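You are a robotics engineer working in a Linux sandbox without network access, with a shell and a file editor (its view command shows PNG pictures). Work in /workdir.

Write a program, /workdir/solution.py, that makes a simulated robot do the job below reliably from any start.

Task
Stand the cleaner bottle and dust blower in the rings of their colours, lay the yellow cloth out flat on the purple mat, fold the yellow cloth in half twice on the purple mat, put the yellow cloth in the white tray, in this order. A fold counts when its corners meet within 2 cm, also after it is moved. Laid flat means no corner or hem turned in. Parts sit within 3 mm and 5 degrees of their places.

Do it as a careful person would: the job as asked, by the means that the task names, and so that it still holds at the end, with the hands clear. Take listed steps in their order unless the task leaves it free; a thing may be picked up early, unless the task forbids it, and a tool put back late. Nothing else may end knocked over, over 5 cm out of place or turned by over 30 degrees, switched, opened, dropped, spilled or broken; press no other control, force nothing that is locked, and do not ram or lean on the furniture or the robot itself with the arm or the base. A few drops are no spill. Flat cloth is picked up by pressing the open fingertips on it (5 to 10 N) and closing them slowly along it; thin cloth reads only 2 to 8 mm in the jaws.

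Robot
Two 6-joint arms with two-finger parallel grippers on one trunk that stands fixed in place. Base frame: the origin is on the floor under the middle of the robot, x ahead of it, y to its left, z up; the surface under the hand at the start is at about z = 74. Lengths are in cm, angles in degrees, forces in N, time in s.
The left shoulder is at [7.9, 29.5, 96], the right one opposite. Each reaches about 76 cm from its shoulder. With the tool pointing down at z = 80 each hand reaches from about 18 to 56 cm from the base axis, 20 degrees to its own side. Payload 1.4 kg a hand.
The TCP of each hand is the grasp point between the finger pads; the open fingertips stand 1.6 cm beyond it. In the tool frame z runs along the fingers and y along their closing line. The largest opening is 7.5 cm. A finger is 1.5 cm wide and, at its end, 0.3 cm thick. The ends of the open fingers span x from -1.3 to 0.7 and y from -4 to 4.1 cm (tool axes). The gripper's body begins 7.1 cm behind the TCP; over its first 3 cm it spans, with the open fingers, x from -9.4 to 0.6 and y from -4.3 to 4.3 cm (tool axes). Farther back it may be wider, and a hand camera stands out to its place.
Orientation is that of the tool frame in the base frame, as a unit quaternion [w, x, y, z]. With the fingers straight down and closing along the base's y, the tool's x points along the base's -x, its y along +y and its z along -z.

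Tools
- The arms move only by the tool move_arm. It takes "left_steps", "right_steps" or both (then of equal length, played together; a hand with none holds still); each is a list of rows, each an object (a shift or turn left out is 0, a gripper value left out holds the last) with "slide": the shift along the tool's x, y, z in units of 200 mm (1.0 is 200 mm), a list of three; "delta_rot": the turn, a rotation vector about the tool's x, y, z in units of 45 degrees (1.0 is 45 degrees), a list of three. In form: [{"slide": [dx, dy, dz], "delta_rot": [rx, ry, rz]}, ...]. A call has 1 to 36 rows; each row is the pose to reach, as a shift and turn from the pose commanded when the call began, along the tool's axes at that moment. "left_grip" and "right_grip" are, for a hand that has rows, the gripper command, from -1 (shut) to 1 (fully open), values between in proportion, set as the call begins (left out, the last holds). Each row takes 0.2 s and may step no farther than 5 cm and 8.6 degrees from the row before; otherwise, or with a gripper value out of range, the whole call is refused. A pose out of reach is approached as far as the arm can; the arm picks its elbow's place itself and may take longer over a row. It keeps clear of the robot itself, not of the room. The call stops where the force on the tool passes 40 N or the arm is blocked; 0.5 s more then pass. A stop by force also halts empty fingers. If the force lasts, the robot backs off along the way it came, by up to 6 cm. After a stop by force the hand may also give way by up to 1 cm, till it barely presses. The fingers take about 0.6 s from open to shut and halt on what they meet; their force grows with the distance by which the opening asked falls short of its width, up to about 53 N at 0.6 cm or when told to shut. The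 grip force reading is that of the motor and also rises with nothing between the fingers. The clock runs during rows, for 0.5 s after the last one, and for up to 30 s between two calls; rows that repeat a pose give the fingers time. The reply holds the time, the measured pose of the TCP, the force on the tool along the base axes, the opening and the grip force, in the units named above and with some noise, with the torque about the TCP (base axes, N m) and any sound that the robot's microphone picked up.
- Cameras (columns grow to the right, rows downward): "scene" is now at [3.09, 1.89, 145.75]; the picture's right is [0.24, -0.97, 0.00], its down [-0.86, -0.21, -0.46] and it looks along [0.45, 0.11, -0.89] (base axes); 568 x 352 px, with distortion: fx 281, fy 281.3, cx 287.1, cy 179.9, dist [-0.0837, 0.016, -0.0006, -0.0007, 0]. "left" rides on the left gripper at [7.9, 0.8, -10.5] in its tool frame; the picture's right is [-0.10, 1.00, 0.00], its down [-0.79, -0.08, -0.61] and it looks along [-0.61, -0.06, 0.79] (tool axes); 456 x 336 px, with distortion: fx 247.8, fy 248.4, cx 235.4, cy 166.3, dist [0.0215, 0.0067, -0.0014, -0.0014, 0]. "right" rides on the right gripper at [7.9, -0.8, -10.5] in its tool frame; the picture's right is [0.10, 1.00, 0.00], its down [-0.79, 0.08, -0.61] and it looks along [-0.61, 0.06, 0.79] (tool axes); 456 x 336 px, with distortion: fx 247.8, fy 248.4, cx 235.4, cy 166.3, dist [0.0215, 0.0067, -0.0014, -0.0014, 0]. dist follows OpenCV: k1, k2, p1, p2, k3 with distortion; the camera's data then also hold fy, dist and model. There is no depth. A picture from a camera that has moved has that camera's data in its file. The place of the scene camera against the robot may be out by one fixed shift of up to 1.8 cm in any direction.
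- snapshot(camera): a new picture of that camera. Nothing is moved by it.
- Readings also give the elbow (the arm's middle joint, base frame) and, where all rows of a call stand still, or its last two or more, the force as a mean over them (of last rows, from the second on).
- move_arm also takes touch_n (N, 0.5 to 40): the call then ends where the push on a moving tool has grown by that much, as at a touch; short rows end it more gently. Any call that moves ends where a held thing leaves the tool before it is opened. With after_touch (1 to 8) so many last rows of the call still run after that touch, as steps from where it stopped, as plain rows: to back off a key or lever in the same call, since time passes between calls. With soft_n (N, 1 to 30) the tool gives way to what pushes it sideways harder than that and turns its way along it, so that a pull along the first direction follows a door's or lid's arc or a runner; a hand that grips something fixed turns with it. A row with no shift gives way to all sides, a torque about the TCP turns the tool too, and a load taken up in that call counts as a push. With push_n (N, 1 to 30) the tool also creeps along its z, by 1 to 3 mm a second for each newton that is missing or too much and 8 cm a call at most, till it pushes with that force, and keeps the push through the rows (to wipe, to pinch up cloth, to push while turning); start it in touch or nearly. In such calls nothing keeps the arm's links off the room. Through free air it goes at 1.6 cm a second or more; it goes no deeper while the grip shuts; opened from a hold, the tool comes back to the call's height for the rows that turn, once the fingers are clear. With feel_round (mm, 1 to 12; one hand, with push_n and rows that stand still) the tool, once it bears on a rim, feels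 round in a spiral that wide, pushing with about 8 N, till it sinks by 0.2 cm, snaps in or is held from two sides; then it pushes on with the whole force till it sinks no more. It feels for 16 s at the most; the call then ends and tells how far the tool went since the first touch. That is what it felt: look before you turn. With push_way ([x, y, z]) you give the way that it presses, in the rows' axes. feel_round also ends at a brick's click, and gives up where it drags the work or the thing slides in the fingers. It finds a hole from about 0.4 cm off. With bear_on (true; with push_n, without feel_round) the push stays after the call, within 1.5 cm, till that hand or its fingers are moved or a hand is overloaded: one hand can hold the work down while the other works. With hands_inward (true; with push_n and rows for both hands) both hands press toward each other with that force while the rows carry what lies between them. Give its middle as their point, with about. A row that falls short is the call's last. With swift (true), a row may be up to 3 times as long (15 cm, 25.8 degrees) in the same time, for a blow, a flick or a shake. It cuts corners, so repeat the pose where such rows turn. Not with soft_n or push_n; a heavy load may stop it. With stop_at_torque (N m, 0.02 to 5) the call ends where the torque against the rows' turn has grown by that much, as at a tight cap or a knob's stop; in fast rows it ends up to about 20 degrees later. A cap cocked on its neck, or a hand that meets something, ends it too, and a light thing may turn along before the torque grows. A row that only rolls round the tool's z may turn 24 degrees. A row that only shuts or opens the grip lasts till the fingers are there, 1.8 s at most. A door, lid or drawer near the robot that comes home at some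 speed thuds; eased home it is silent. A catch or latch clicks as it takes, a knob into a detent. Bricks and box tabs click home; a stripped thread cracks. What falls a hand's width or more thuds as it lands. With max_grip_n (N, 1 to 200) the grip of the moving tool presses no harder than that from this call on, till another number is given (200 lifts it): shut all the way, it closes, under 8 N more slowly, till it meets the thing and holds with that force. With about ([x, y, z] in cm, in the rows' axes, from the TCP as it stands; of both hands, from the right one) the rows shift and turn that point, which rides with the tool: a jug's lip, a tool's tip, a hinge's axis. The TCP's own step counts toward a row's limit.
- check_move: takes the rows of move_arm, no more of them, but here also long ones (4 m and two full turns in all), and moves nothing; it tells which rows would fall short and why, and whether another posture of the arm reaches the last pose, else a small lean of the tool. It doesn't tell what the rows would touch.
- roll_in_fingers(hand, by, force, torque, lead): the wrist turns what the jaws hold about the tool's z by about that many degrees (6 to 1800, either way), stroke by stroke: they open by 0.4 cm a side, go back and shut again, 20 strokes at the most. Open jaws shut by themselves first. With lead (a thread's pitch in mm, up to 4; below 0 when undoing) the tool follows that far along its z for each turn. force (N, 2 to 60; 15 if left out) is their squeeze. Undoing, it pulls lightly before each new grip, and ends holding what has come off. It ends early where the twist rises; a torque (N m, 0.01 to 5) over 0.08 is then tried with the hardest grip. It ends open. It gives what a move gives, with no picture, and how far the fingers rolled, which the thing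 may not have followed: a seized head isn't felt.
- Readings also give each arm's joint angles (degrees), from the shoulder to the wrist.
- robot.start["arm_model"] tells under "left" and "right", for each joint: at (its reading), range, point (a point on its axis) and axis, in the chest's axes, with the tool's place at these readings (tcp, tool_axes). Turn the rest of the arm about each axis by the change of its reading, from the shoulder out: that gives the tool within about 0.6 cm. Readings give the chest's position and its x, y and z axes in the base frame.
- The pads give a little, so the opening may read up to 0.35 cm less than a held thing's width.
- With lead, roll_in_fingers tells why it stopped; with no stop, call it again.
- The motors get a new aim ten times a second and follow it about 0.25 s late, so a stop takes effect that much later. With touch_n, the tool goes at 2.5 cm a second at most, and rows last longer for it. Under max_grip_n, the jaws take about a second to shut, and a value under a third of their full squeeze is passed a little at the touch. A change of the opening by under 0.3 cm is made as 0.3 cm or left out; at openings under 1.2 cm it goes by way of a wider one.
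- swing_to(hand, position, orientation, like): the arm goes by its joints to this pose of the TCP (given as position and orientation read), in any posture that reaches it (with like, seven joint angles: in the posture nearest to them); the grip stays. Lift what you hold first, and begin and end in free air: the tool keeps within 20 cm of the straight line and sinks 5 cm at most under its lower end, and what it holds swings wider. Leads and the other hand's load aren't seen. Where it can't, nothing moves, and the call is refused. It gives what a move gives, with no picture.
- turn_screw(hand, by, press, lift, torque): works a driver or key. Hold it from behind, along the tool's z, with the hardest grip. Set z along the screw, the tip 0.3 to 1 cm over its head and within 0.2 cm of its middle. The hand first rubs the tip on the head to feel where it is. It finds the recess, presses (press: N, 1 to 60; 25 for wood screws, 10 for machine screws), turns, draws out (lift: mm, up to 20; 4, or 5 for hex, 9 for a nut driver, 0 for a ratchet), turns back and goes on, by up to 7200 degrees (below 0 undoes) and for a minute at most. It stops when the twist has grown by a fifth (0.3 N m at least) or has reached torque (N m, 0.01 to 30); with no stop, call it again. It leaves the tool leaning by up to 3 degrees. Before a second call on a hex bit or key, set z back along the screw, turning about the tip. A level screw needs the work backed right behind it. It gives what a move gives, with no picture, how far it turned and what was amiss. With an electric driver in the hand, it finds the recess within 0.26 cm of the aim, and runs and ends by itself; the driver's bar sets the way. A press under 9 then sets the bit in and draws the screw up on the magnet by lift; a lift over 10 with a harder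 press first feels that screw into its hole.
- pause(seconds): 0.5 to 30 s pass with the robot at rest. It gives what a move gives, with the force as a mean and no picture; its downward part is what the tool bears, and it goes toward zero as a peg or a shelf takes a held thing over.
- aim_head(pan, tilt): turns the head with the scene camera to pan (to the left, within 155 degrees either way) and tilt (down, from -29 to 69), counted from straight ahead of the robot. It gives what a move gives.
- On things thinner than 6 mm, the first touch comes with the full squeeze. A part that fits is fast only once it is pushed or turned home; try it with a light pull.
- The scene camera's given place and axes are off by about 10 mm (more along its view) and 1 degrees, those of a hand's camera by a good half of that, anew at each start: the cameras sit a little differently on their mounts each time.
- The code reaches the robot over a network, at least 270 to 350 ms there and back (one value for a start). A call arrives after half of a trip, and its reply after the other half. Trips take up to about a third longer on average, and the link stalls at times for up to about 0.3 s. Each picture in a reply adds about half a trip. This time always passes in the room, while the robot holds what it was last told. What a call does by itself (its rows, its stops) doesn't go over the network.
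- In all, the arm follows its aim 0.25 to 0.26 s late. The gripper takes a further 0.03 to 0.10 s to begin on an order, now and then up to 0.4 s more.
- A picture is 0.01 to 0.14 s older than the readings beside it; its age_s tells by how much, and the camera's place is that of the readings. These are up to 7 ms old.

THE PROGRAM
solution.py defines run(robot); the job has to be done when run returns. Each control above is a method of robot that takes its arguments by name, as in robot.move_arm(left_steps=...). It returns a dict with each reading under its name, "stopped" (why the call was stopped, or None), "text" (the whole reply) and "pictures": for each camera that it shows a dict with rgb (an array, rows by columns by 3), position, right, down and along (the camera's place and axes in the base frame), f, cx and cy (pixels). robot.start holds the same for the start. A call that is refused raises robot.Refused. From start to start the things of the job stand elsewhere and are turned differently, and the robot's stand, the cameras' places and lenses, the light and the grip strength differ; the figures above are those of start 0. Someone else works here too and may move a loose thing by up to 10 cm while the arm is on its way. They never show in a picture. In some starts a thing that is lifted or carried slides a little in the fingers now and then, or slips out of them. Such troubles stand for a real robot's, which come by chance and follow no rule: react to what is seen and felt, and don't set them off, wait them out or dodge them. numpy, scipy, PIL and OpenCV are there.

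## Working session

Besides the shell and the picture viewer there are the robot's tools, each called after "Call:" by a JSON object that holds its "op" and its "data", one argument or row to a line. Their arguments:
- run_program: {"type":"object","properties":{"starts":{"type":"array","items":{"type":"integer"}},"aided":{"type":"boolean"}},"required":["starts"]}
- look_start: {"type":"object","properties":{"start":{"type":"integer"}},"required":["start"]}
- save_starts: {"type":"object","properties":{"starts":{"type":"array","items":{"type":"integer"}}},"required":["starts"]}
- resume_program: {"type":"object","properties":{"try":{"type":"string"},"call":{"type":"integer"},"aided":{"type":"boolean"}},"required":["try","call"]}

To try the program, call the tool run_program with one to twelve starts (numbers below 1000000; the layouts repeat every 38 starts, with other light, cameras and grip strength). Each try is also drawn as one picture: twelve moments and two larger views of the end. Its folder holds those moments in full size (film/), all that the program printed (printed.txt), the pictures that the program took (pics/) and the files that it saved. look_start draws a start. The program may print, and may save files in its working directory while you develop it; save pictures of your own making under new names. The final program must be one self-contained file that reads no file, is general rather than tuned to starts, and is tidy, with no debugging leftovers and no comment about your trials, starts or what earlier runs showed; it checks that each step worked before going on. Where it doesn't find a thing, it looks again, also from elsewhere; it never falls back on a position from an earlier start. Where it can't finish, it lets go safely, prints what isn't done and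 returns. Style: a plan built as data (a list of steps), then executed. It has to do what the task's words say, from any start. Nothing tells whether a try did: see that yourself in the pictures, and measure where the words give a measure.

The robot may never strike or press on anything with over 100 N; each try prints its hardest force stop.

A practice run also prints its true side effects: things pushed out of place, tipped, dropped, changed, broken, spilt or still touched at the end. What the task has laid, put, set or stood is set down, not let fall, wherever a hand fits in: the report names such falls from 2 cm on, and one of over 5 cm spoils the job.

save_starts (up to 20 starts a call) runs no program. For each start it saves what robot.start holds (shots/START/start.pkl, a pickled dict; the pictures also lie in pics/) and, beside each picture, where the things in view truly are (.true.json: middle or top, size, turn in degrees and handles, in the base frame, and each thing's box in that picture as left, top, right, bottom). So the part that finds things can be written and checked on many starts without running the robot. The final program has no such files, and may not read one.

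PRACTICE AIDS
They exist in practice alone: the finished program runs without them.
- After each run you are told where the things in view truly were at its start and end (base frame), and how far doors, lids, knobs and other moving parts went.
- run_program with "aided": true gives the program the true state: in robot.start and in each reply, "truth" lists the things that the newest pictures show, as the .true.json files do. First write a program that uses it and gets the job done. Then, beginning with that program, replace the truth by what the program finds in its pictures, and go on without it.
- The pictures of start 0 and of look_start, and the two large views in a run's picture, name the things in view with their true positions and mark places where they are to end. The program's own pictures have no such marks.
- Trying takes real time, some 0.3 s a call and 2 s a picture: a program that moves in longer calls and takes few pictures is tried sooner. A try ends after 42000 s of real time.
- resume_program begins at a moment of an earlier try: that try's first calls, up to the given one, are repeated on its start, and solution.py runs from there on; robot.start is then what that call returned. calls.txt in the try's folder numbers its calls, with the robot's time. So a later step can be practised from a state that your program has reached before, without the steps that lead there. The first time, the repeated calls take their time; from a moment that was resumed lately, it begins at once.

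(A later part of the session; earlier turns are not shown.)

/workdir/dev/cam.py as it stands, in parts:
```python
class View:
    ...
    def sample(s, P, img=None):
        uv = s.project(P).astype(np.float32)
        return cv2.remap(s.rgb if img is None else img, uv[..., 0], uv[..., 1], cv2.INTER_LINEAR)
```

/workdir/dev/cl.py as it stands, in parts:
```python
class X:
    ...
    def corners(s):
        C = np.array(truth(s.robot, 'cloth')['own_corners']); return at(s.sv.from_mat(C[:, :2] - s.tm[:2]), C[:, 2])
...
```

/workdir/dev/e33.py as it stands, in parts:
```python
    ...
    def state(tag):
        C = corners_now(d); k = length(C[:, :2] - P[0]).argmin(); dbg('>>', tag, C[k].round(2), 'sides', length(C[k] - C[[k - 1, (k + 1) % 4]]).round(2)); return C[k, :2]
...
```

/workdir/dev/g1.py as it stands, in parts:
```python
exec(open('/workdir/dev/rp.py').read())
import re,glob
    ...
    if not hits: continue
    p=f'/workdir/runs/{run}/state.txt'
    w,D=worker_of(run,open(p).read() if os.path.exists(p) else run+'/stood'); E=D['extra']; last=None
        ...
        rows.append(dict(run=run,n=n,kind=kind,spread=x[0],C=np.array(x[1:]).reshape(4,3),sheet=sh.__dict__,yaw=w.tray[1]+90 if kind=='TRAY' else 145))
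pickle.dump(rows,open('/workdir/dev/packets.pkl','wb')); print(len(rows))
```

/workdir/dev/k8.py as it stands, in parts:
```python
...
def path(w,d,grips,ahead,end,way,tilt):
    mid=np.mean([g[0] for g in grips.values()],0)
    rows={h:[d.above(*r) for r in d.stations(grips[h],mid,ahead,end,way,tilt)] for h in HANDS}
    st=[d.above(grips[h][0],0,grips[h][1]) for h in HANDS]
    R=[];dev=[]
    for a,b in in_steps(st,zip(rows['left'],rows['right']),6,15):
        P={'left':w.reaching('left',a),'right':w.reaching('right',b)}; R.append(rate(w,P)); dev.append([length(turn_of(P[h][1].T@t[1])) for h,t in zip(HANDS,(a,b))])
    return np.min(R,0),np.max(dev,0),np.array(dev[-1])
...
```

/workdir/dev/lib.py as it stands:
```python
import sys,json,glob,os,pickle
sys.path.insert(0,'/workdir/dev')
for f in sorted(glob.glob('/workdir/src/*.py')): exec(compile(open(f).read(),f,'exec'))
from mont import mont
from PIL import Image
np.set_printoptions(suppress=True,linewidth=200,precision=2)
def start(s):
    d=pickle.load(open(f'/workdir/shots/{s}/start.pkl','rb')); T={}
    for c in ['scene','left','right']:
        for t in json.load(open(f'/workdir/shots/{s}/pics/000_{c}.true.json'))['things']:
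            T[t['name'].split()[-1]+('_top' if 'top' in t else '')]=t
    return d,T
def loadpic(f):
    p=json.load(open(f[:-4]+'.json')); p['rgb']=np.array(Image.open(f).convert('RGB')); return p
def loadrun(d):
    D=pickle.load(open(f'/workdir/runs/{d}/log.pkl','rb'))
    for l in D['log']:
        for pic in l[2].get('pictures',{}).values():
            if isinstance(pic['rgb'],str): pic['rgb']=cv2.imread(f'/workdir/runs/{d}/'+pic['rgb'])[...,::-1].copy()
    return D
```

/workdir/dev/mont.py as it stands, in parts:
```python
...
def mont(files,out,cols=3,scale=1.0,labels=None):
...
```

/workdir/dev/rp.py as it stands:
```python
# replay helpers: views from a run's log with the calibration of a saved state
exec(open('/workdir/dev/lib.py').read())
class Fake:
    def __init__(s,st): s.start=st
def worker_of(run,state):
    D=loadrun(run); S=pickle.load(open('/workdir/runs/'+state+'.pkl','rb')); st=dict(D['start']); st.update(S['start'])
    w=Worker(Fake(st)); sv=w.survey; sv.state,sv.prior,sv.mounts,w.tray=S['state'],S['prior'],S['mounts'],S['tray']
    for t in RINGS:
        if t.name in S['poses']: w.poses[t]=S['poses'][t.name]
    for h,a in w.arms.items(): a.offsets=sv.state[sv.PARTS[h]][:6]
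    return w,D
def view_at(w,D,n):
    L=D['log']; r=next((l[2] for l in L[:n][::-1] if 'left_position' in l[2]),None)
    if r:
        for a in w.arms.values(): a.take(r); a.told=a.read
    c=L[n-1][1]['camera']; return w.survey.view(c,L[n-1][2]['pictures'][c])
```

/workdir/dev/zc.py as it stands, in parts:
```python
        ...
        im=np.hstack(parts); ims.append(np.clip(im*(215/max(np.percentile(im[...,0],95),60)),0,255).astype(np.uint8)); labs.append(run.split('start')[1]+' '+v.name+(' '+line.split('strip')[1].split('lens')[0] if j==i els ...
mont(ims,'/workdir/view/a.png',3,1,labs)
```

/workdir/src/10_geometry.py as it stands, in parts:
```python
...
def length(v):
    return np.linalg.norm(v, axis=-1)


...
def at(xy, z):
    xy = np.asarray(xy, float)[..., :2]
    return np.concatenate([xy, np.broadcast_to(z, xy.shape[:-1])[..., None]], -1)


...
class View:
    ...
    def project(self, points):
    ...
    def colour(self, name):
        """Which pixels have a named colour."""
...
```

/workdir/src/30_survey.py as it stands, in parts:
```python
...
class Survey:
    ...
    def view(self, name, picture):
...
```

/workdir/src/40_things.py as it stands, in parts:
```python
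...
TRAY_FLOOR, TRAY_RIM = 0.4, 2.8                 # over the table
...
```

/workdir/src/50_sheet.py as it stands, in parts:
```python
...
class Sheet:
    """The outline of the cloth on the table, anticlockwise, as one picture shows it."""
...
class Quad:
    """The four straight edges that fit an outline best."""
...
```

```bash
cd /workdir && for r in runs/148_start17 runs/149_*; do if grep -q PACKET $r/dbg.txt; then echo "== $r"; awk '/-- fold_twice/{f=1} f' $r/dbg.txt | grep -E ">> |middle|apart|hem miss|scooped gap" | cut -c1-150 | awk '/PACKET/{if(p++)next} {print}'; fi; done
```

```text
== runs/148_start17
== runs/149_start10
[376] >> strip L [-0.93  1.18] R [ 0.83 -0.46] lens T 35.5 B 33.8 z [1.1 0.5 0.1 0.1]
[378]    middle left along -0.05 in -0.53 true along 0.27
[385]    middle right along 0.58 in -0.25 true along 0.07
[394]    hem miss 1.06 
[408]    apart told 16.51 is 16.51 left [47.79 11.99  0.22] gap 0.19 right [37.4  -0.83  1.03] gap 0.27
[409] >> pinched left L [-1.18  1.51] R [ 1.18 -1.22] lens T 30.8 B 27.9 z [1.  0.3 0.1 0.1]
[410] >> pinched right L [-1.18  1.51] R [ 1.18 -1.22] lens T 30.8 B 27.9 z [1.  0.3 0.1 0.1]
[411]    apart told 18.11 is 17.12 left [66.47 -0.31 21.35] gap 0.19 right [ 57.29 -14.76  21.06] gap 0.27
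[412] >> carried max 4.09 (-0.0 0.0 6.9) (0.8 -1.1 7.8) (2.8 -0.7 6.6) (3.9 -1.3 7.1)
[413]    apart told 18.11 is 16.33 left [43.06 15.5   1.7 ] gap 0.16 right [33.73  2.09  2.01] gap 0.24
[414] >> carried max 3.01 (-0.0 0.0 0.1) (0.2 -0.3 0.1) (1.7 2.3 0.1) (1.5 2.4 0.3)
[419] >> PACKET max 3.20 (-0.0 0.0 0.1) (0.2 -0.3 0.1) (1.9 2.4 0.1) (1.7 2.4 0.3)
[431]    scooped gap 0.0 tips in 2.1 h 0.4
[432] >> scooped max 3.20 (-0.0 0.0 0.1) (0.2 -0.3 0.1) (2.1 2.3 0.1) (2.0 2.3 0.3)
== runs/149_start15
[317] >> strip L [ 0.14 -0.84] R [ 1.72 -0.96] lens T 35.2 B 35.1 z [0.6 0.7 0.8 0.8]
[319]    middle left along -0.16 in -0.17 true along 0.65
[326]    middle right along 0.33 in 0.30 true along 0.03
[340]    apart told 15.88 is 15.88 left [48.59 13.98  0.25] gap 0.27 right [41.08 -0.01  1.11] gap 0.25
[341] >> pinched left L [-0.21 -1.11] R [ 1.5  -1.16] lens T 31.0 B 30.9 z [0.6 0.6 0.8 0.4]
[342] >> pinched right L [-0.21 -1.11] R [ 1.5  -1.16] lens T 31.0 B 30.9 z [0.6 0.6 0.8 0.4]
[343]    apart told 17.48 is 16.15 left [65.68 -1.67 20.94] gap 0.27 right [ 57.47 -15.58  20.93] gap 0.25
[344] >> carried max 3.83 (-0.0 0.0 5.0) (0.5 -1.8 3.2) (2.0 -0.2 6.1) (3.3 -1.9 5.4)
[345]    apart told 17.48 is 16.02 left [42.81 14.9   1.55] gap 0.27 right [33.92  1.58  2.19] gap 0.24
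[346] >> carried max 3.44 (-0.0 0.0 0.1) (2.0 -1.4 0.1) (-0.9 0.4 0.6) (0.3 -1.1 1.3)
[351] >> PACKET max 3.45 (-0.0 0.0 0.1) (2.1 -1.4 0.1) (-0.9 0.4 0.6) (0.3 -1.1 1.4)
[362]    scooped gap 0.34 tips in 2.2 h 1.0
[363] >> scooped max 3.45 (-0.0 0.0 0.1) (2.1 -1.4 0.1) (-0.8 0.4 0.6) (-0.2 -1.1 1.7)
[366] >> drawn max 3.68 (-0.0 0.0 0.5) (1.6 -1.2 0.5) (-1.6 0.2 1.1) (-1.7 -0.9 2.1)
[371] >> TRAY max 3.72 (-0.0 0.0 0.5) (1.6 -1.2 0.5) (-1.6 0.2 1.1) (-1.7 -0.9 2.2)
== runs/149_start16
[296] >> strip L [ 0.57 -0.57] R [1.   0.02] lens T 35.2 B 35.8 z [0.3 0.1 0.3 0.2]
[298]    middle left along 0.08 in -0.08 true along 0.15
[305]    middle right along 0.13 in 0.18 true along -0.02
[314]    hem miss 0.44 
[323]    hem miss 0.12 PUSH
[331]    hem miss 0.12 
[340]    hem miss 0.25 
[354]    apart told 14.36 is 14.36 left [46.7  11.05  1.11] gap 0.20 right [38.13 -0.47  1.76] gap 0.23
[355] >> pinched left L [ 0.63 -0.14] R [ 1.13 -0.12] lens T 32.1 B 32.1 z [0.3 0.1 0.2 0.3]
[356] >> pinched right L [ 0.63 -0.14] R [ 1.13 -0.12] lens T 32.1 B 32.1 z [0.3 0.1 0.2 0.3]
[357]    apart told 15.96 is 15.32 left [65.95 -1.23 21.3 ] gap 0.17 right [ 57.68 -14.12  21.72] gap 0.23
[358] >> carried max 5.22 (-0.0 0.0 6.0) (2.0 0.6 6.9) (2.8 0.3 5.4) (4.0 -3.3 5.8)
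[359]    apart told 15.96 is 15.25 left [43.04 14.76  1.7 ] gap 0.20 right [34.24  2.31  1.93] gap 0.23
[360] >> carried max 2.65 (-0.0 0.0 0.1) (1.6 -0.3 0.1) (2.1 1.4 0.2) (1.9 -1.2 0.4)
[365] >> PACKET max 2.70 (-0.0 0.0 0.1) (1.6 -0.3 0.1) (2.1 1.4 0.2) (1.9 -1.3 0.4)
[377]    scooped gap 0.3 tips in 2.4 h 0.5
[378] >> scooped max 2.64 (-0.0 0.0 0.1) (1.5 -0.3 0.1) (2.0 1.3 0.3) (1.7 -1.3 0.4)
[381] >> drawn max 2.24 (-0.0 0.0 0.5) (1.4 -0.2 0.5) (0.9 1.4 0.8) (0.5 -0.8 0.9)
[386] >> TRAY max 2.22 (-0.0 0.0 0.5) (1.3 -0.2 0.5) (0.8 1.4 0.8) (0.5 -0.8 0.9)
== runs/149_start21
[312] >> strip L [ 0.68 -0.46] R [ 0.7  -0.18] lens T 35.4 B 35.7 z [1.2 0.1 0.3 0.3]
[314]    middle left along 0.07 in -0.20 true along 0.10
[321]    middle right along 0.60 in -0.13 true along -0.01
[330]    hem miss -0.36 PUSH
[338]    hem miss -0.36 
[347]    hem miss 0.55 
[356]    hem miss 0.32 
[365]    hem miss -0.05 PUSH
[373]    hem miss -0.05 
[387]    apart told 15.74 is 15.74 left [50.45 10.71  0.75] gap 0.26 right [39.8  -0.87  1.27] gap 0.33
[388] >> pinched left L [ 0.57 -0.02] R [ 0.83 -0.59] lens T 30.5 B 29.9 z [1.  0.1 0.2 0.3]
[389] >> pinched right L [ 0.57 -0.02] R [ 0.83 -0.59] lens T 30.5 B 29.9 z [1.  0.1 0.2 0.3]
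[390]    apart told 17.34 is 16.25 left [66.57 -1.89 21.73] gap 0.26 right [ 57.41 -15.31  21.35] gap 0.33
[391] >> carried max 3.25 (-0.0 0.0 6.5) (2.5 -0.1 6.3) (2.8 -0.6 6.2) (2.4 -2.1 6.0)
[392]    apart told 17.34 is 16.02 left [43.65 13.99  1.56] gap 0.26 right [33.77  1.38  1.93] gap 0.33
[393] >> carried max 1.41 (-0.0 0.0 0.1) (0.6 0.1 0.4) (1.0 -0.2 0.6) (1.2 -0.6 0.6)
[398] >> PACKET max 1.41 (-0.0 0.0 0.1) (0.6 0.1 0.4) (1.0 -0.2 0.6) (1.2 -0.6 0.6)
[410]    scooped gap 0.89 tips in 2.5 h 0.8
[411] >> scooped max 1.53 (-0.0 0.0 0.1) (0.5 -0.0 0.4) (0.9 -0.3 0.6) (1.2 -0.8 0.7)
[414] >> drawn max 1.51 (-0.0 0.0 0.5) (0.1 -0.3 1.1) (0.2 -1.0 1.2) (-1.2 -0.6 1.2)
[419] >> TRAY max 1.51 (-0.0 0.0 0.5) (0.1 -0.3 1.1) (0.2 -1.0 1.2) (-1.2 -0.6 1.2)
== runs/149_start27
[251] >> strip L [0.79 1.37] R [0.87 1.58] lens T 34.8 B 35.0 z [0.4 1.  0.3 0.1]
[253]    middle left along 0.34 in -0.34 true along -0.17
[260]    middle right along 0.58 in -0.19 true along 0.06
[274]    apart told 16.20 is 16.20 left [46.58  5.1   0.88] gap 0.23 right [35.44 -6.65  1.79] gap 0.23
[275] >> pinched left L [0.97 1.74] R [0.81 1.04] lens T 31.5 B 30.8 z [0.1 0.9 0.3 0.1]
[276] >> pinched right L [0.97 1.74] R [0.88 1.11] lens T 31.5 B 30.8 z [0.1 0.9 0.3 0.1]
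[277]    apart told 17.80 is 16.18 left [ 66.42 -10.65  21.49] gap 0.23 right [ 56.85 -23.69  21.05] gap 0.23
[278] >> carried max 4.97 (-0.0 0.0 5.8) (0.9 0.4 6.9) (2.5 -2.9 3.5) (4.3 -1.8 6.4)
[280]    apart told 17.80 is 16.32 left [43.41  5.93  1.56] gap 0.23 right [33.5  -7.04  2.16] gap 0.23
[281] >> carried max 4.05 (-0.0 0.0 0.1) (-0.5 0.6 0.1) (3.3 -0.7 0.1) (0.5 0.2 0.5)
[286] >> PACKET max 4.15 (-0.0 0.0 0.1) (-0.6 0.7 0.1) (3.3 -0.7 0.1) (0.5 0.2 0.5)
== runs/149_start3
[321] >> strip L [ 0.23 -1.42] R [ 1.3  -1.11] lens T 35.2 B 35.5 z [0.9 0.4 0.7 0.1]
[323]    middle left along 0.00 in -0.03 true along 0.31
[330]    middle right along 0.16 in 0.18 true along -0.10
[339]    hem miss 0.55 
[348]    hem miss 0.53 
[362]    apart told 15.50 is 15.50 left [46.6  10.57  0.65] gap 0.20 right [36.34 -1.06  1.29] gap 0.24
[363] >> pinched left L [ 0.22 -1.06] R [ 1.49 -1.48] lens T 31.4 B 31.0 z [0.8 0.3 0.6 0.1]
[364] >> pinched right L [ 0.22 -1.06] R [ 1.49 -1.48] lens T 31.4 B 31.0 z [0.8 0.3 0.6 0.1]
[365]    apart told 17.10 is 15.98 left [65.97 -1.2  21.71] gap 0.20 right [ 57.33 -14.64  20.98] gap 0.24
[366] >> carried max 4.00 (-0.0 0.0 4.7) (0.3 -1.1 3.5) (1.9 1.0 6.1) (3.9 -0.7 5.1)
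[367]    apart told 17.10 is 15.87 left [43.26 14.91  1.78] gap 0.20 right [33.94  2.06  1.92] gap 0.20
[368] >> carried max 3.91 (-0.0 0.0 0.1) (1.8 -0.9 0.1) (-1.3 1.4 0.3) (0.3 0.0 1.1)
[373] >> PACKET max 3.81 (-0.0 0.0 0.1) (1.8 -0.9 0.1) (-1.2 1.4 0.3) (0.4 -0.0 1.2)
[385]    scooped gap 0.31 tips in 2.6 h 0.9
[386] >> scooped max 3.81 (-0.0 0.0 0.1) (1.8 -0.9 0.1) (-1.2 1.4 0.3) (0.2 -0.1 1.2)
[389] >> drawn max 4.16 (-0.0 0.0 0.5) (1.8 -0.7 0.5) (-1.9 1.2 0.7) (-0.3 -0.4 1.7)
[394] >> TRAY max 4.12 (-0.0 0.0 0.5) (1.8 -0.7 0.5) (-1.8 1.3 0.7) (-0.3 -0.4 1.7)
== runs/149_start5
[279] >> strip L [ 0.79 -1.56] R [ 0.99 -0.86] lens T 34.6 B 35.3 z [1.5 0.8 0.4 0.1]
[281]    middle left along 0.21 in -0.33 true along 0.77
[288]    middle right along 0.39 in 0.17 true along -0.22
[302]    apart told 16.39 is 16.39 left [51.72 10.84  1.01] gap 0.18 right [40.53 -1.14  0.83] gap 0.23
[303] >> pinched left L [ 0.92 -1.6 ] R [ 0.72 -1.24] lens T 30.6 B 31.0 z [1.5 0.8 0.4 0.1]
[304] >> pinched right L [ 0.92 -1.6 ] R [ 0.72 -1.24] lens T 30.6 B 31.0 z [1.5 0.8 0.4 0.1]
[305]    apart told 17.99 is 17.26 left [67.16 -1.52 21.61] gap 0.18 right [ 56.52 -15.11  20.93] gap 0.21
[306] >> carried max 4.59 (-0.0 0.0 6.3) (1.1 -0.2 4.3) (3.3 -0.2 4.2) (4.4 0.7 5.2)
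[307]    apart told 17.99 is 16.68 left [43.94 14.4   1.42] gap 0.18 right [32.96  1.85  2.02] gap 0.21
[308] >> carried max 2.33 (-0.0 0.0 0.1) (1.7 -0.1 0.1) (2.3 -0.4 0.1) (1.4 0.6 0.8)
[313] >> PACKET max 2.37 (-0.0 0.0 0.1) (1.7 -0.1 0.1) (2.4 -0.3 0.1) (1.4 0.6 0.8)
[325]    scooped gap 0.31 tips in 2.7 h 0.2
[326] >> scooped max 2.46 (-0.0 0.0 0.1) (1.8 -0.2 0.1) (2.4 -0.6 0.1) (1.6 0.5 0.8)
[329] >> drawn max 1.05 (-0.0 0.0 0.5) (0.5 0.0 0.6) (0.7 -0.3 0.9) (0.1 0.4 1.4)
[334] >> TRAY max 0.99 (-0.0 0.0 0.5) (0.5 0.0 0.6) (0.6 -0.3 0.9) (0.1 0.4 1.4)
== runs/149_start8
[307] >> strip L [ 0.84 -0.58] R [ 0.56 -0.15] lens T 35.4 B 35.9 z [0.4 0.4 0.7 0.1]
[309]    middle left along 0.21 in 0.86 true along 0.32
[315]    middle right along 0.27 in 0.26 true along -0.01
[329]    apart told 13.99 is 13.99 left [47.11 10.62  1.74] gap 0.18 right [36.94  1.01  1.67] gap 0.30
[330] >> pinched left L [ 1.06 -0.11] R [ 0.68 -0.87] lens T 30.1 B 29.3 z [0.4 0.4 0.6 0.1]
[331] >> pinched right L [ 1.06 -0.11] R [ 0.68 -0.87] lens T 30.1 B 29.3 z [0.4 0.4 0.6 0.1]
[332]    apart told 15.59 is 14.69 left [65.98 -2.54 21.73] gap 0.18 right [ 57.46 -14.51  21.72] gap 0.29
[333] >> carried max 4.16 (-0.0 0.0 7.1) (0.4 0.4 6.5) (1.1 -0.8 6.4) (3.4 -2.3 6.4)
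[334]    apart told 15.59 is 15.77 left [43.92 13.84  1.58] gap 0.18 right [34.03  1.55  1.73] gap 0.24
[335] >> carried max 2.15 (-0.0 0.0 0.1) (0.6 0.3 0.3) (1.0 0.3 0.4) (1.6 -1.0 1.1)
[340] >> PACKET max 2.15 (-0.0 0.0 0.1) (0.6 0.3 0.3) (1.0 0.3 0.4) (1.6 -1.0 1.1)
[352]    scooped gap 0.34 tips in 2.3 h 0.4
[353] >> scooped max 1.72 (-0.0 0.0 0.1) (0.7 0.3 0.3) (1.0 0.3 0.4) (1.1 -0.8 1.1)
[356] >> drawn max 1.02 (-0.0 0.0 0.6) (0.3 0.2 0.8) (0.4 0.2 1.0) (-0.0 -0.2 1.6)
[361] >> TRAY max 1.12 (-0.0 0.0 0.6) (0.3 0.2 0.8) (0.4 0.2 1.0) (-0.0 -0.2 1.7)
```

```bash
cd /workdir && for r in runs/149_*; do if grep -q ">> strip" $r/dbg.txt; then echo "== $r"; awk '/-- fold_once/{f=1} /-- fold_twice/{f=0} f' $r/dbg.txt | grep -E ">> strip|misses|slide" | sed -E 's/ lens.*//; s/^\[[0-9]+\] +//; s/(left|right) \[[^]]*\] by/\1/g' | tr '\n' ' ' | sed 's/>> strip/\n /g' | tr -s ' '; echo; fi; done; python - <<'EOF'
import pickle,collections,numpy as np
D=pickle.load(open('/workdir/runs/149_start8/log.pkl','rb')); T=collections.defaultdict(lambda:[0,0,0]); t=0
for n,k,r,dt in D['log']:
    key=n+(':push' if 'push_n' in k else ''); T[key][0]+=1; T[key][1]+=dt; T[key][2]+=r.get('t',t)-t; t=r.get('t',t)
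for k,v in T.items(): print(k,np.round(v))
EOF
```

```text
== runs/149_start10

 L [-2.66 1.65] R [-1.28 -0.06] misses L 1.82 R 2.14 slide right [1.1 2.2] left [0.9 2. ] 
 L [-1.51 0.93] R [ 1.74 -0.58] misses L 0.65 R -0.65 slide right [-0.6 -0.7] left [0.6 0.7] 
 L [-0.93 1.18] R [ 0.83 -0.46] misses L -0.40 R 0.10 
== runs/149_start12

 L [-5.74 0.33] R [-1.95 -1.05] misses L 6.34 R 2.31 slide right [1.2 2.3] left [3.9 5.4] 
 L [-4.02 0.14] R [-0.06 -1.08] misses L 3.11 R 1.03 slide right [0.7 1.1] left [2.2 2.5] 
 L [-3.08 -0.1 ] R [ 1.44 -1.09] misses L 1.75 R -0.25 slide right [-0.4 -0.3] left [1.6 1.2] 
 L [-2.14 0.2 ] R [ 0.92 -0.96] misses L 0.95 R 0.20 slide right [0.3 0.3] left [0.9 0.8] 
 L [-1.92 0.17] R [ 1.62 -0.81] misses L 0.90 R -0.40 slide right [-0.5 -0.4] left [0.9 0.7] 
 L [-1.31 0.38] R [ 1.17 -0.77] misses L 0.40 R -0.15 
== runs/149_start15

 L [-1.27 0.11] R [-1.81 0.45] misses L 1.51 R 2.41 slide right [1.4 2.3] left [0.8 1.6] 
 L [-0.15 0.39] R [-1.82 0.69] misses L 0.99 R 2.26 slide right [1.3 2.2] left [0.5 1.2] 
 L [0.03 0.36] R [-1.78 0.72] misses L 0.95 R 2.40 slide right [1.2 2.4] left [0.4 1.2] 
 L [-0.21 -1.04] R [ 1.66 -0.89] misses L 0.45 R -0.80 slide right [-0.5 -0.9] left [0.3 0.6] 
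 L [ 0.14 -0.84] R [ 1.72 -0.96] misses L 0.10 R -0.05 
== runs/149_start16

 L [-0.24 -0.19] R [-0.99 0.62] misses L 1.22 R 1.94 slide right [1.1 1.9] left [0.6 1.4] 
 L [ 0.57 -0.57] R [ 1.62 -0.13] misses L 0.05 R -0.70 slide right [-0.6 -0.8] 
 L [ 0.57 -0.57] R [1. 0.02] misses L 0.00 R -0.30 
== runs/149_start21

 L [-0.78 0.02] R [-0.95 0.39] misses L 2.11 R 1.11 slide right [0.6 1.3] left [1.2 2. ] 
 L [-0.74 -0.53] R [0.5 0.04] misses L 1.05 R 0.25 slide right [0.3 0.4] left [0.8 1. ] 
 L [ 0.04 -0.64] R [ 0.99 -0.05] misses L 0.85 R -0.40 slide right [-0.4 -0.5] left [0.7 0.8] 
 L [ 0.68 -0.46] R [ 0.7 -0.18] misses L 0.05 R -0.10 
== runs/149_start27

 L [1.04 2.14] R [-0.81 1.96] misses L 0.05 R 1.70 slide right [1.3 1.5] 
 L [0.79 1.37] R [0.87 1.58] misses L -0.10 R -0.15 
== runs/149_start3

 L [-0.91 -1.66] R [ 2.93 -1.24] misses L 0.95 R -1.35 slide right [-1. -1.2] left [0.8 0.9] 
 L [ 0.23 -1.42] R [ 1.66 -1.19] misses L -0.15 R -0.40 slide right [-0.4 -0.5] left [-0.3 -0.3] 
 L [ 0.23 -1.42] R [ 1.3 -1.11] misses L -0.15 R -0.10 
== runs/149_start5

 L [-0.45 -1.17] R [-0.65 -0.16] misses L 1.65 R 1.96 slide right [1. 2.] left [0.8 1.8] 
 L [ 0.57 -1.61] R [ 2.26 -0.97] misses L 0.40 R -1.10 slide right [-0.8 -1.1] left [0.4 0.5] 
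 L [ 0.79 -1.56] R [ 0.99 -0.86] misses L -0.05 R -0.05 
== runs/149_start8

 L [-0.29 -0.13] R [-1.41 0.21] misses L 1.65 R 1.89 slide right [1.1 1.9] left [1. 1.7] 
 L [ 0.34 -0.78] R [ 1.05 -0.37] misses L 0.70 R -0.30 slide right [-0.4 -0.4] left [0.7 0.7] 
 L [ 0.84 -0.58] R [ 0.56 -0.15] misses L 0.15 R 0.05 
move_arm [ 187. 1075.  576.]
aim_head [1. 1. 1.]
snapshot [87. 74.  0.]
move_arm:push [ 90. 547. 162.]
```

```bash
cd /workdir && cat > dev/g3.py <<'EOF'
exec(open('/workdir/dev/rp.py').read())
rows=pickle.load(open('/workdir/dev/packets.pkl','rb')); ims=[];labs=[]
for r in sorted(rows,key=lambda r:r['spread']):
    run=r['run']; p=f'/workdir/runs/{run}/state.txt'
    w,D=worker_of(run,open(p).read() if os.path.exists(p) else run+'/stood'); E=D['extra']
    n=next((n for t,n in E if t=='corner' and r['n']<n<r['n']+7),None)
    if not n: continue
    sh=Sheet.__new__(Sheet); sh.__dict__=r['sheet']; q=Quad(sh,r['yaw']); v=view_at(w,D,n); z=w.table+(TRAY_FLOOR if r['kind']=='TRAY' else 0)+.2
    s=np.arange(-2,9,.04); g=q.corners[3]+s[:,None,None]*q.ahead-s[:,None]*q.left
    im=cv2.remap(v.rgb,v.project(at(g,z)).astype(np.float32),None,cv2.INTER_CUBIC)
    im=np.clip((im*(215/max(np.percentile(im[100:,100:,0],90),60))-90)*1.8,0,255).astype(np.uint8)
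    C=r['C']; ims.append(im); labs.append('%s %s %.1f top %s'%(r['kind'][0],run.replace('_start',' '),r['spread'],(C[3]-C.max(0)*[1,1,0]).round(1)))
mont(ims,'/workdir/view/a.png',6,1,labs); print(len(ims))
EOF
python dev/g3.py; grep -n "def sample" -A8 src/*.py; grep -n "def steepest" -A16 src/*.py; grep -n "class View" -A50 src/10_geometry.py
```

```text
20
src/10_geometry.py:208:def sample(image, pixels):
src/10_geometry.py-209-    """Values of an image between its pixels; zero outside of it."""
src/10_geometry.py-210-    spots = np.asarray(pixels, np.float32)
src/10_geometry.py-211-    rows = spots.reshape(-1, spots.shape[-2] if spots.ndim > 1 else 1, 2)
src/10_geometry.py-212-    if not rows.size:
src/10_geometry.py-213-        return np.zeros(spots.shape[:-1] + image.shape[2:])
src/10_geometry.py-214-    return cv2.remap(np.asarray(image, np.float32), rows, None, cv2.INTER_LINEAR).reshape(spots.shape[:-1] + image.shape[2:])
src/10_geometry.py-215-
src/10_geometry.py-216-
src/10_geometry.py:228:def steepest(image, pixels, normals, reach):
src/10_geometry.py-229-    """Where a grey image rises most along each normal, or a coloured one changes most, and by how much a pixel."""
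src/10_geometry.py-230-    steps = np.arange(-reach - 0.5, reach + 0.51, 0.25)
src/10_geometry.py-231-    values = sample(image, pixels[:, None] + steps[:, None] * normals[:, None])
src/10_geometry.py-232-    rise = values[:, 4:] - values[:, :-4]
src/10_geometry.py-233-    if rise.ndim == 3:
src/10_geometry.py-234-        rise = length(rise)
src/10_geometry.py-235-    peak = rise.max(1)
src/10_geometry.py-236-    near = np.abs(np.arange(rise.shape[1]) - rise.argmax(1)[:, None]) < 8
src/10_geometry.py-237-    weight = np.clip(rise - 0.7 * peak[:, None], 0, None) * near
src/10_geometry.py-238-    return pixels + normals * (weight @ steps[2:-2] / (weight.sum(1) + 1e-9))[:, None], peak
src/10_geometry.py-239-
src/10_geometry.py-240-
src/10_geometry.py-241-def grid(reach, step):
src/10_geometry.py-242-    """Points of a square grid round the origin."""
src/10_geometry.py-243-    ticks = np.arange(-reach, reach + step / 2, step)
src/10_geometry.py-244-    return np.stack(np.meshgrid(ticks, ticks, indexing="ij"), -1).reshape(-1, 2)
142:class View:
143-    """A picture with its camera: projects points of the room and casts rays through pixels."""
144-
145-    def __init__(self, picture):
146-        self.rgb = np.asarray(picture["rgb"])
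147-        self.given = (np.array(picture["position"], float),
148-                      Rotation.from_matrix(np.array([picture[k] for k in ("right", "down", "along")], float).T).as_matrix())
149-        self.position, self.axes = self.given
150-        self.focal = picture["f"]
151-        self.lens = np.array([[picture["f"], 0, picture["cx"]], [0, picture.get("fy", picture["f"]), picture["cy"]], [0, 0, 1.0]])
152-        self.distortion = np.array(picture.get("dist", np.zeros(5)), float)
153-        self.smooth = cv2.GaussianBlur(self.rgb.astype(np.float32), (0, 0), 0.7)
154-        self.hue, self.saturation, self.value = cv2.split(cv2.cvtColor(self.smooth / 255, cv2.COLOR_RGB2HSV))
155-        self.colours = {}
156-        self.covered = np.zeros(self.hue.shape, np.uint8)
157-
158-    def project(self, points):
159-        local = (np.asarray(points, float) - self.position) @ self.axes
160-        x, y = np.moveaxis(local[..., :2] / np.maximum(local[..., 2:], 1e-3), -1, 0)
161-        r2 = np.minimum(x * x + y * y, 2.5)
162-        k1, k2, p1, p2, k3 = self.distortion
163-        gain = 1 + r2 * (k1 + r2 * (k2 + r2 * k3))
164-        u = x * gain + 2 * p1 * x * y + p2 * (r2 + 2 * x * x)
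165-        v = y * gain + p1 * (r2 + 2 * y * y) + 2 * p2 * x * y
166-        return np.stack([u, v], -1) * self.lens.diagonal()[:2] + self.lens[:2, 2]
167-
168-    def local_rays(self, pixels):
169-        pixels = np.asarray(pixels, float)
170-        if not pixels.size:
171-            return np.zeros((0, 3))
172-        flat = cv2.undistortPointsIter(pixels.reshape(-1, 1, 2), self.lens, self.distortion, None, None,
173-                                       (cv2.TERM_CRITERIA_COUNT, 12, 0))
174-        return unit(at(flat.reshape(pixels.shape), 1.0))
175-
176-    def rays(self, pixels):
177-        return self.local_rays(pixels) @ self.axes.T
178-
179-    def on_plane(self, pixels, z):
180-        rays = self.rays(pixels)
181-        return self.position + rays * ((z - self.position[2]) / np.minimum(rays[..., 2:], -1e-3))
182-
183-    def shows(self, pixels, margin=2):
184-        height, width = self.hue.shape
185-        within = np.all((pixels >= margin) & (pixels <= np.array([width, height]) - 1 - margin), -1)
186-        return within & (sample(self.covered, pixels) < 0.5)
187-
188-    def mask_out(self, points):
189-        """From now on, what lies behind the hull of these points counts as out of sight."""
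190-        cv2.fillConvexPoly(self.covered, cv2.convexHull(np.clip(self.project(points), -2000, 2000).astype(np.int32)), 1)
191-
192-    def colour(self, name):
```

View /workdir/view/a.png

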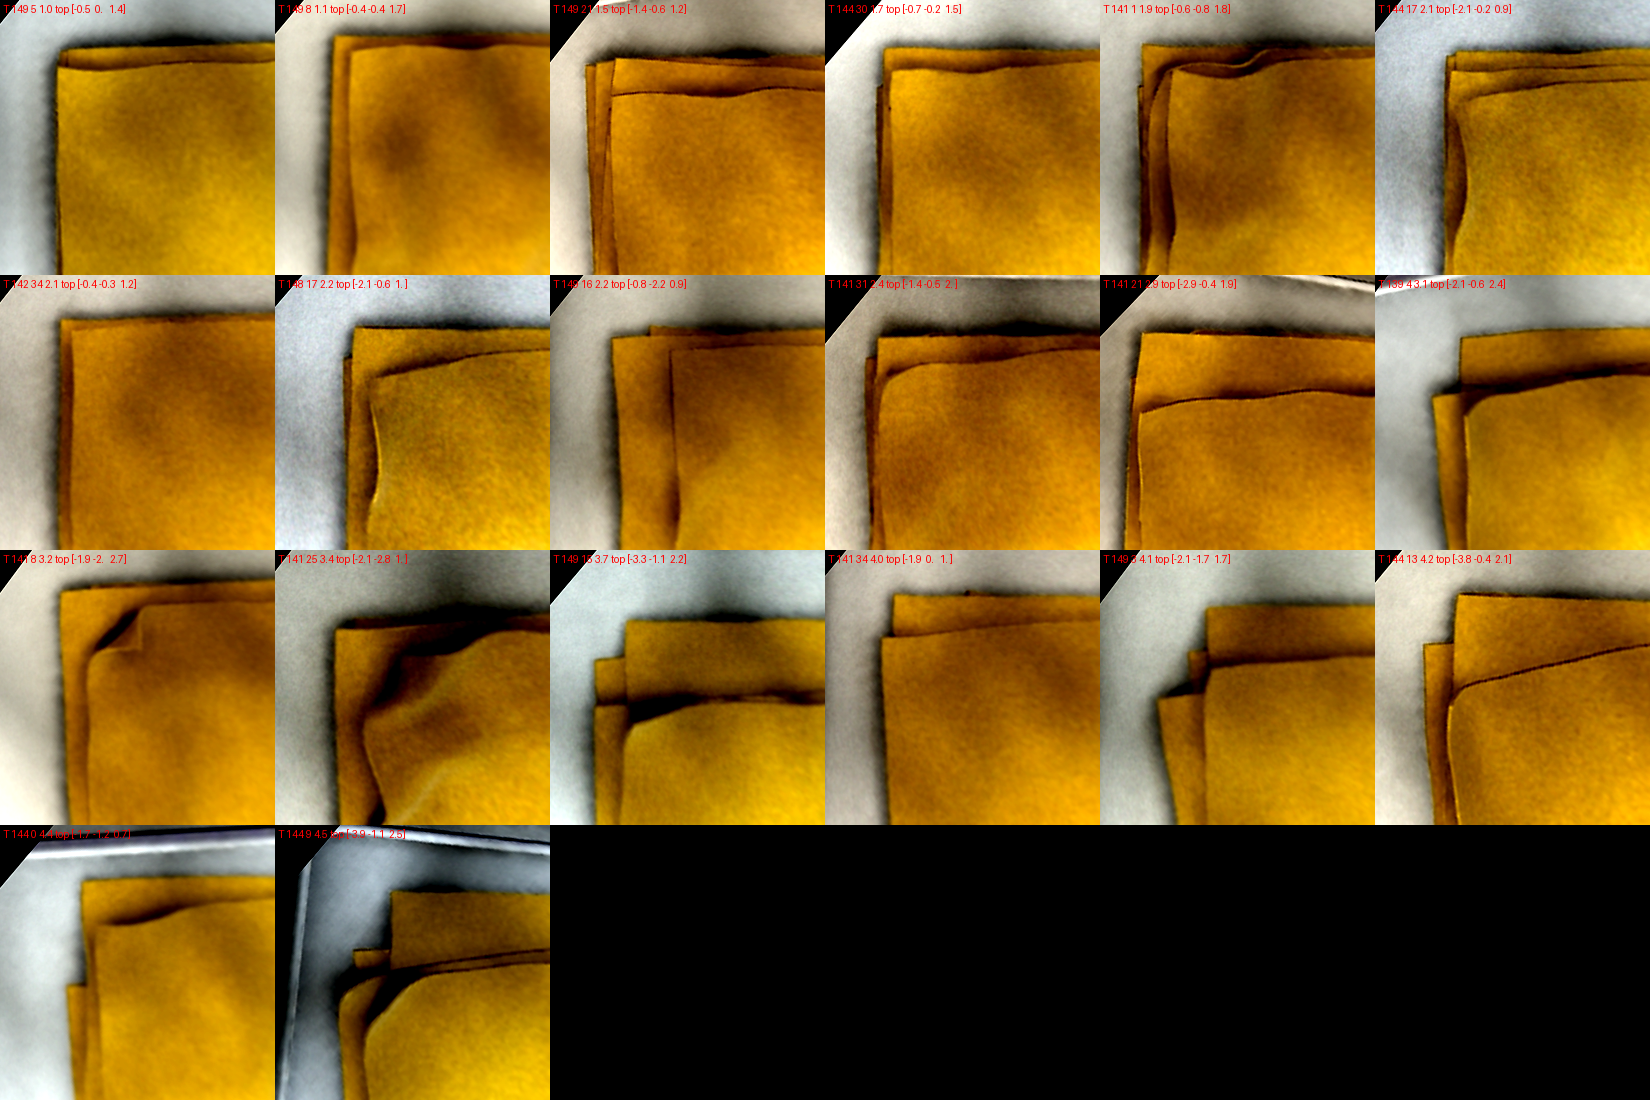

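```bash
cd /workdir && cat > dev/g4.py <<'EOF'
exec(open('/workdir/dev/rp.py').read())
rows=pickle.load(open('/workdir/dev/packets.pkl','rb')); ims=[];labs=[]
def upper_layer(view, z, corner, ways, thr, show=False):
    ticks = np.arange(-3, 10, 0.05)
    pixels = view.project(at(corner + ticks[:, None, None] * ways[0] + ticks[:, None] * ways[1], z))
    yellow = cv2.medianBlur(sample(view.colour("yellow"), pixels), 5) > 0.5
    light = np.log(sample(view.rgb @ np.float32([0.5, 0.5, 0]), pixels) + 1)
    rises = [np.gradient(cv2.GaussianBlur(light, (0, 0), x, sigmaY=y), 0.05, axis=axis) for axis, (x, y) in enumerate(((6, 1.5), (1.5, 6)))]
    broken = np.float32((np.maximum(*rises) > thr) | ~yellow)
    even = cv2.blur(broken, (60, 60), anchor=(0, 0)) < 0.03
    o=np.argwhere(yellow[:140, :140]).min(0)
    P=(np.argwhere(even) - o) * 0.05
    if show:
        im=np.dstack([np.clip(np.maximum(*rises)*400,0,255)]*3).astype(np.uint8); im[broken>0,2]=0
        p=(P[length(P).argmin()]/.05+o).astype(int); cv2.rectangle(im,(int(p[1]),int(p[0])),(int(p[1])+60,int(p[0])+60),(0,255,255)); cv2.circle(im,(int(o[1]),int(o[0])),3,(255,0,0)); ims.append(im)
    return P
for r in sorted(rows,key=lambda r:r['spread']):
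    run=r['run']; p=f'/workdir/runs/{run}/state.txt'
    w,D=worker_of(run,open(p).read() if os.path.exists(p) else run+'/stood'); E=D['extra']
    n=next((n for t,n in E if t=='corner' and r['n']<n<r['n']+7),None)
    if not n: continue
    sh=Sheet.__new__(Sheet); sh.__dict__=r['sheet']; q=Quad(sh,r['yaw']); v=view_at(w,D,n); z=w.table+(TRAY_FLOOR if r['kind']=='TRAY' else 0)+.2
    C=r['C']; lab='%s %s %.1f top %s'%(r['kind'][0],run.replace('_start',' '),r['spread'],(C[3]-C.max(0)*[1,1,0]).round(1)); labs.append(lab)
    out=[upper_layer(v,z,q.corners[3],(q.ahead,-q.left),t,t==.22) for t in (.15,.22,.3)]
    print(lab.ljust(40),*['%s %.2f |'%(P[length(P).argmin()].round(1),length(P).min()) for P in out])
mont(ims,'/workdir/view/a.png',7,.8,labs)
EOF
python dev/g4.py
```

```text
T 149 5 1.0 top [-0.5  0.   1.4]         [1.2 0.4] 1.20 | [1.1 0.4] 1.15 | [1.1 0.3] 1.14 |
T 149 8 1.1 top [-0.4 -0.4  1.7]         [0.6 1. ] 1.19 | [0.7 1. ] 1.18 | [0.6 1. ] 1.15 |
T 149 21 1.5 top [-1.4 -0.6  1.2]        [1.7 1.2] 2.11 | [1.7 1.2] 2.08 | [1.7 1.2] 2.08 |
T 144 30 1.7 top [-0.7 -0.2  1.5]        [1.2 0.8] 1.43 | [1.2 0.8] 1.40 | [1.1 0.8] 1.36 |
T 141 1 1.9 top [-0.6 -0.8  1.8]         [1.6 1.5] 2.12 | [1.5 1.5] 2.05 | [1.5 1.4] 2.02 |
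T 144 17 2.1 top [-2.1 -0.2  0.9]        [1.9 1.2] 2.25 | [1.8 1.1] 2.15 | [1.8 1. ] 2.10 |
T 142 34 2.1 top [-0.4 -0.3  1.2]        [0.6 0.8] 0.96 | [0.6 0.8] 0.93 | [0.5 0.8] 0.90 |
T 148 17 2.2 top [-2.1 -0.6  1. ]        [2.3 1.8] 2.95 | [2.1 1.5] 2.51 | [2.1 1.4] 2.48 |
T 149 16 2.2 top [-0.8 -2.2  0.9]        [1.1 2.7] 2.92 | [1.1 2.7] 2.87 | [1.1 2.6] 2.82 |
T 141 31 2.4 top [-1.4 -0.5  2. ]        [1.8 1. ] 2.10 | [1.7 1.1] 2.02 | [1.8 0.9] 1.97 |
T 141 21 2.9 top [-2.9 -0.4  1.9]        [3.2 0.7] 3.32 | [3.2 0.8] 3.30 | [3.2 0.7] 3.28 |
T 139 4 3.1 top [-2.1 -0.6  2.4]         [2.8 1.8] 3.36 | [2.8 1.8] 3.30 | [2.8 1.7] 3.28 |
T 141 8 3.2 top [-1.9 -2.   2.7]         [3.4 1.5] 3.70 | [2.7 1.5] 3.02 | [2.7 1.4] 2.97 |
T 141 25 3.4 top [-2.1 -2.8  1. ]        [1.5 5.2] 5.45 | [1.9 4.4] 4.75 | [2.4 3.6] 4.31 |
T 149 15 3.7 top [-3.3 -1.1  2.2]        [4.2 1.7] 4.53 | [4.1 1.6] 4.42 | [0.2 1.4] 1.37 |
T 141 34 4.0 top [-1.9  0.   1. ]        [1.9 0.4] 1.95 | [1.9 0.4] 1.94 | [1.8 0.4] 1.90 |
T 149 3 4.1 top [-2.1 -1.7  1.7]         [2.7 2.4] 3.58 | [2.6 2.2] 3.37 | [2.6 2.1] 3.34 |
T 144 13 4.2 top [-3.8 -0.4  2.1]        [0.4 1.6] 1.60 | [0.4 1.5] 1.55 | [0.4 1.5] 1.50 |
T 144 0 4.4 top [-1.7 -1.2  0.7]         [2.1 1. ] 2.28 | [2.  0.9] 2.19 | [2.  0.8] 2.17 |
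T 144 9 4.5 top [-3.9 -1.1  2.5]         [3.6 2.3] 4.31 | [3.5 2.4] 4.24 | [3.5 2.4] 4.22 |
```

View /workdir/view/a.png

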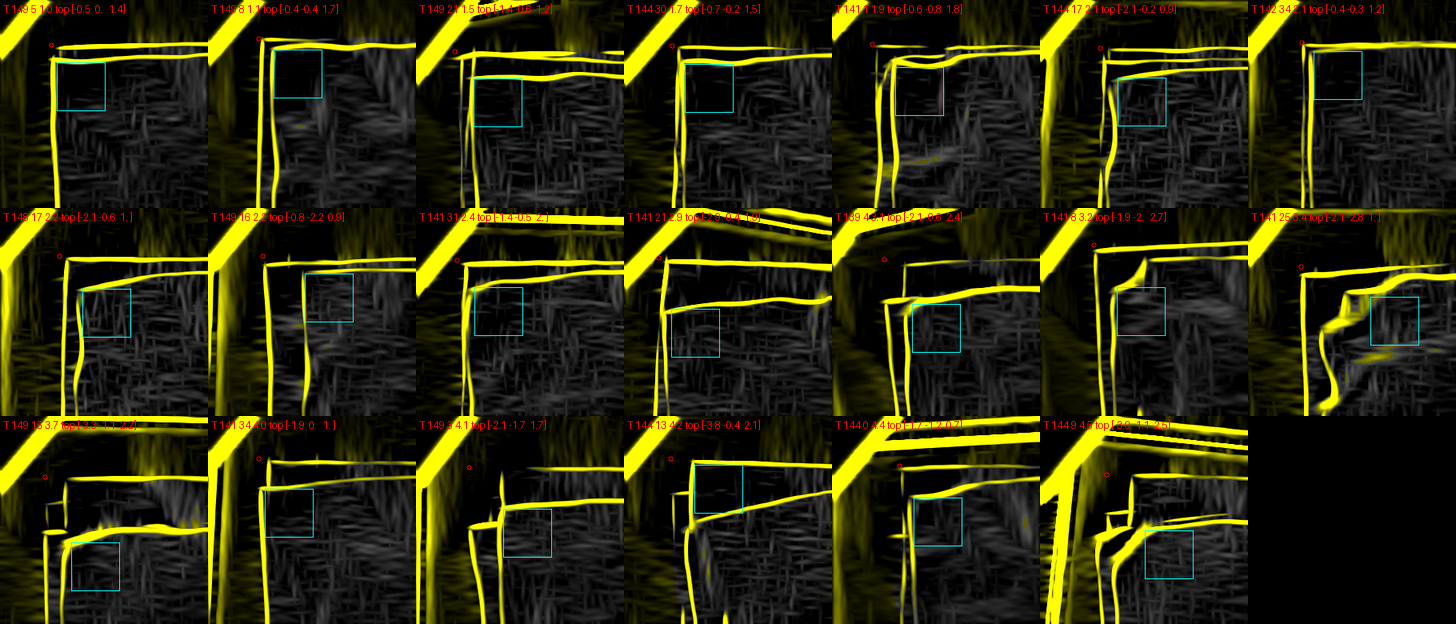

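```bash
cd /workdir && grep -l -i "stroke" dev/e*.py | tail -8; grep -H -i "stroke" runs/1[2-4]*/dbg.txt | cut -c1-190 | tail -24; for f in $(grep -l -i "stroke" dev/e9*.py | tail -1); do cat $f | cut -c1-220; done
```

```text
dev/e46.py
dev/e57.py
runs/141_start1/dbg.txt:[436]   <_stroke> t=929 open 0.25 top 2.4 (25.1 29.1 1.8) (24.9 29.2 1.7) (24.4 28.5 0.5) (24.3 30.2 0.5) sides [0.2 1.5 1.7 1.9]
runs/141_start1/dbg.txt:[436] >> stroke by [-0.43  0.62]
runs/141_start1/dbg.txt:[446]   <stroked> t=945 open 0.25 top 2.4 (25.0 29.1 1.8) (24.9 29.2 1.7) (24.4 28.5 0.5) (24.3 30.2 0.5) sides [0.2 1.5 1.7 1.8]
runs/141_start1/dbg.txt:[446] >> stroked max 1.84 (-0.0 0.0 0.5) (1.7 -0.1 0.5) (1.0 -0.6 1.7) (1.1 -0.7 1.8)
runs/141_start21/dbg.txt:[421]   <_stroke> t=838 open 0.27 top 3.3 (31.8 33.8 0.6) (33.6 33.1 1.2) (31.5 31.8 1.6) (32.0 34.7 1.9) sides [2.  2.4 2.9 1.6]
runs/141_start21/dbg.txt:[421] >> stroke by [ 1.58 -0.19]
runs/141_start21/dbg.txt:[436]   <stroked> t=862 open 0.27 top 3.0 (32.4 31.6 0.6) (34.3 31.0 1.2) (32.4 29.8 1.9) (31.5 32.8 1.3) sides [2.1 2.4 3.2 1.7]
runs/141_start21/dbg.txt:[436] >> stroked max 3.41 (-0.0 0.0 0.6) (0.6 -1.9 1.2) (1.8 0.0 1.9) (-1.2 1.0 1.3)
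runs/141_start25/dbg.txt:[556]   <_stroke> t=1218 open 0.26 top 3.0 (25.0 34.2 0.5) (26.9 35.4 1.0) (24.0 33.5 1.1) (24.9 33.3 0.6) sides [2.2 3.4 1.  0.9]
runs/141_start25/dbg.txt:[556] >> stroke by [1.55 2.12]
runs/141_start25/dbg.txt:[566]   <stroked> t=1234 open 0.26 top 3.0 (25.0 34.2 0.5) (26.9 35.4 1.0) (24.0 33.5 1.1) (24.9 33.2 0.6) sides [2.2 3.4 1.1 1. ]
runs/141_start25/dbg.txt:[566] >> stroked max 3.39 (-0.0 0.0 0.5) (1.0 0.1 0.6) (0.7 1.0 1.1) (-1.2 -1.8 1.0)
runs/141_start31/dbg.txt:[477]   <_stroke> t=1046 open 0.26 top 2.3 (23.4 27.6 0.5) (25.2 28.2 1.1) (23.6 26.4 1.5) (23.9 27.9 2.0) sides [2.  2.4 1.5 1.6]
runs/141_start31/dbg.txt:[477] >> stroke by [0.37 0.  ]
runs/141_start31/dbg.txt:[488]   <stroked> t=1063 open 0.26 top 2.3 (23.4 27.6 0.5) (25.2 28.1 1.1) (23.6 26.4 1.4) (23.8 27.8 2.0) sides [1.9 2.3 1.4 1.6]
runs/141_start31/dbg.txt:[488] >> stroked max 2.28 (-0.0 0.0 0.5) (-0.4 -1.8 1.1) (1.2 -0.2 1.4) (-0.1 -0.4 2.0)
runs/141_start34/dbg.txt:[345]   <_stroke> t=721 open 0.28 top 2.9 (27.4 28.2 0.8) (30.5 28.0 0.5) (30.3 29.4 0.5) (27.1 29.9 1.0) sides [3.1 1.4 3.4 1.8]
runs/141_start34/dbg.txt:[345] >> stroke by [ 1.17 -2.61]
runs/141_start34/dbg.txt:[356]   <stroked> t=740 open 0.28 top 2.7 (27.9 27.8 0.9) (31.0 27.7 0.5) (30.7 29.1 0.5) (27.4 29.4 1.0) sides [3.1 1.4 3.4 1.7]
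runs/141_start34/dbg.txt:[356] >> stroked max 4.01 (-0.0 0.0 0.5) (1.4 -0.3 0.5) (1.3 2.8 0.9) (-0.3 3.3 1.0)
runs/141_start8/dbg.txt:[593]   <_stroke> t=1231 open 0.26 top 2.8 (32.8 38.4 0.7) (33.1 37.7 0.8) (31.9 37.9 0.8) (33.9 39.6 2.7) sides [0.8 1.2 3.2 2.6]
runs/141_start8/dbg.txt:[593] >> stroke by [1.49 1.26]
runs/141_start8/dbg.txt:[607]   <stroked> t=1252 open 0.27 top 2.8 (31.8 36.7 0.7) (32.1 36.1 0.8) (30.9 36.2 0.8) (32.9 37.9 2.7) sides [0.7 1.2 3.2 2.6]
runs/141_start8/dbg.txt:[607] >> stroked max 3.24 (-0.0 0.0 0.7) (0.6 -0.3 0.8) (0.5 0.9 0.8) (-1.2 -1.1 2.7)
```

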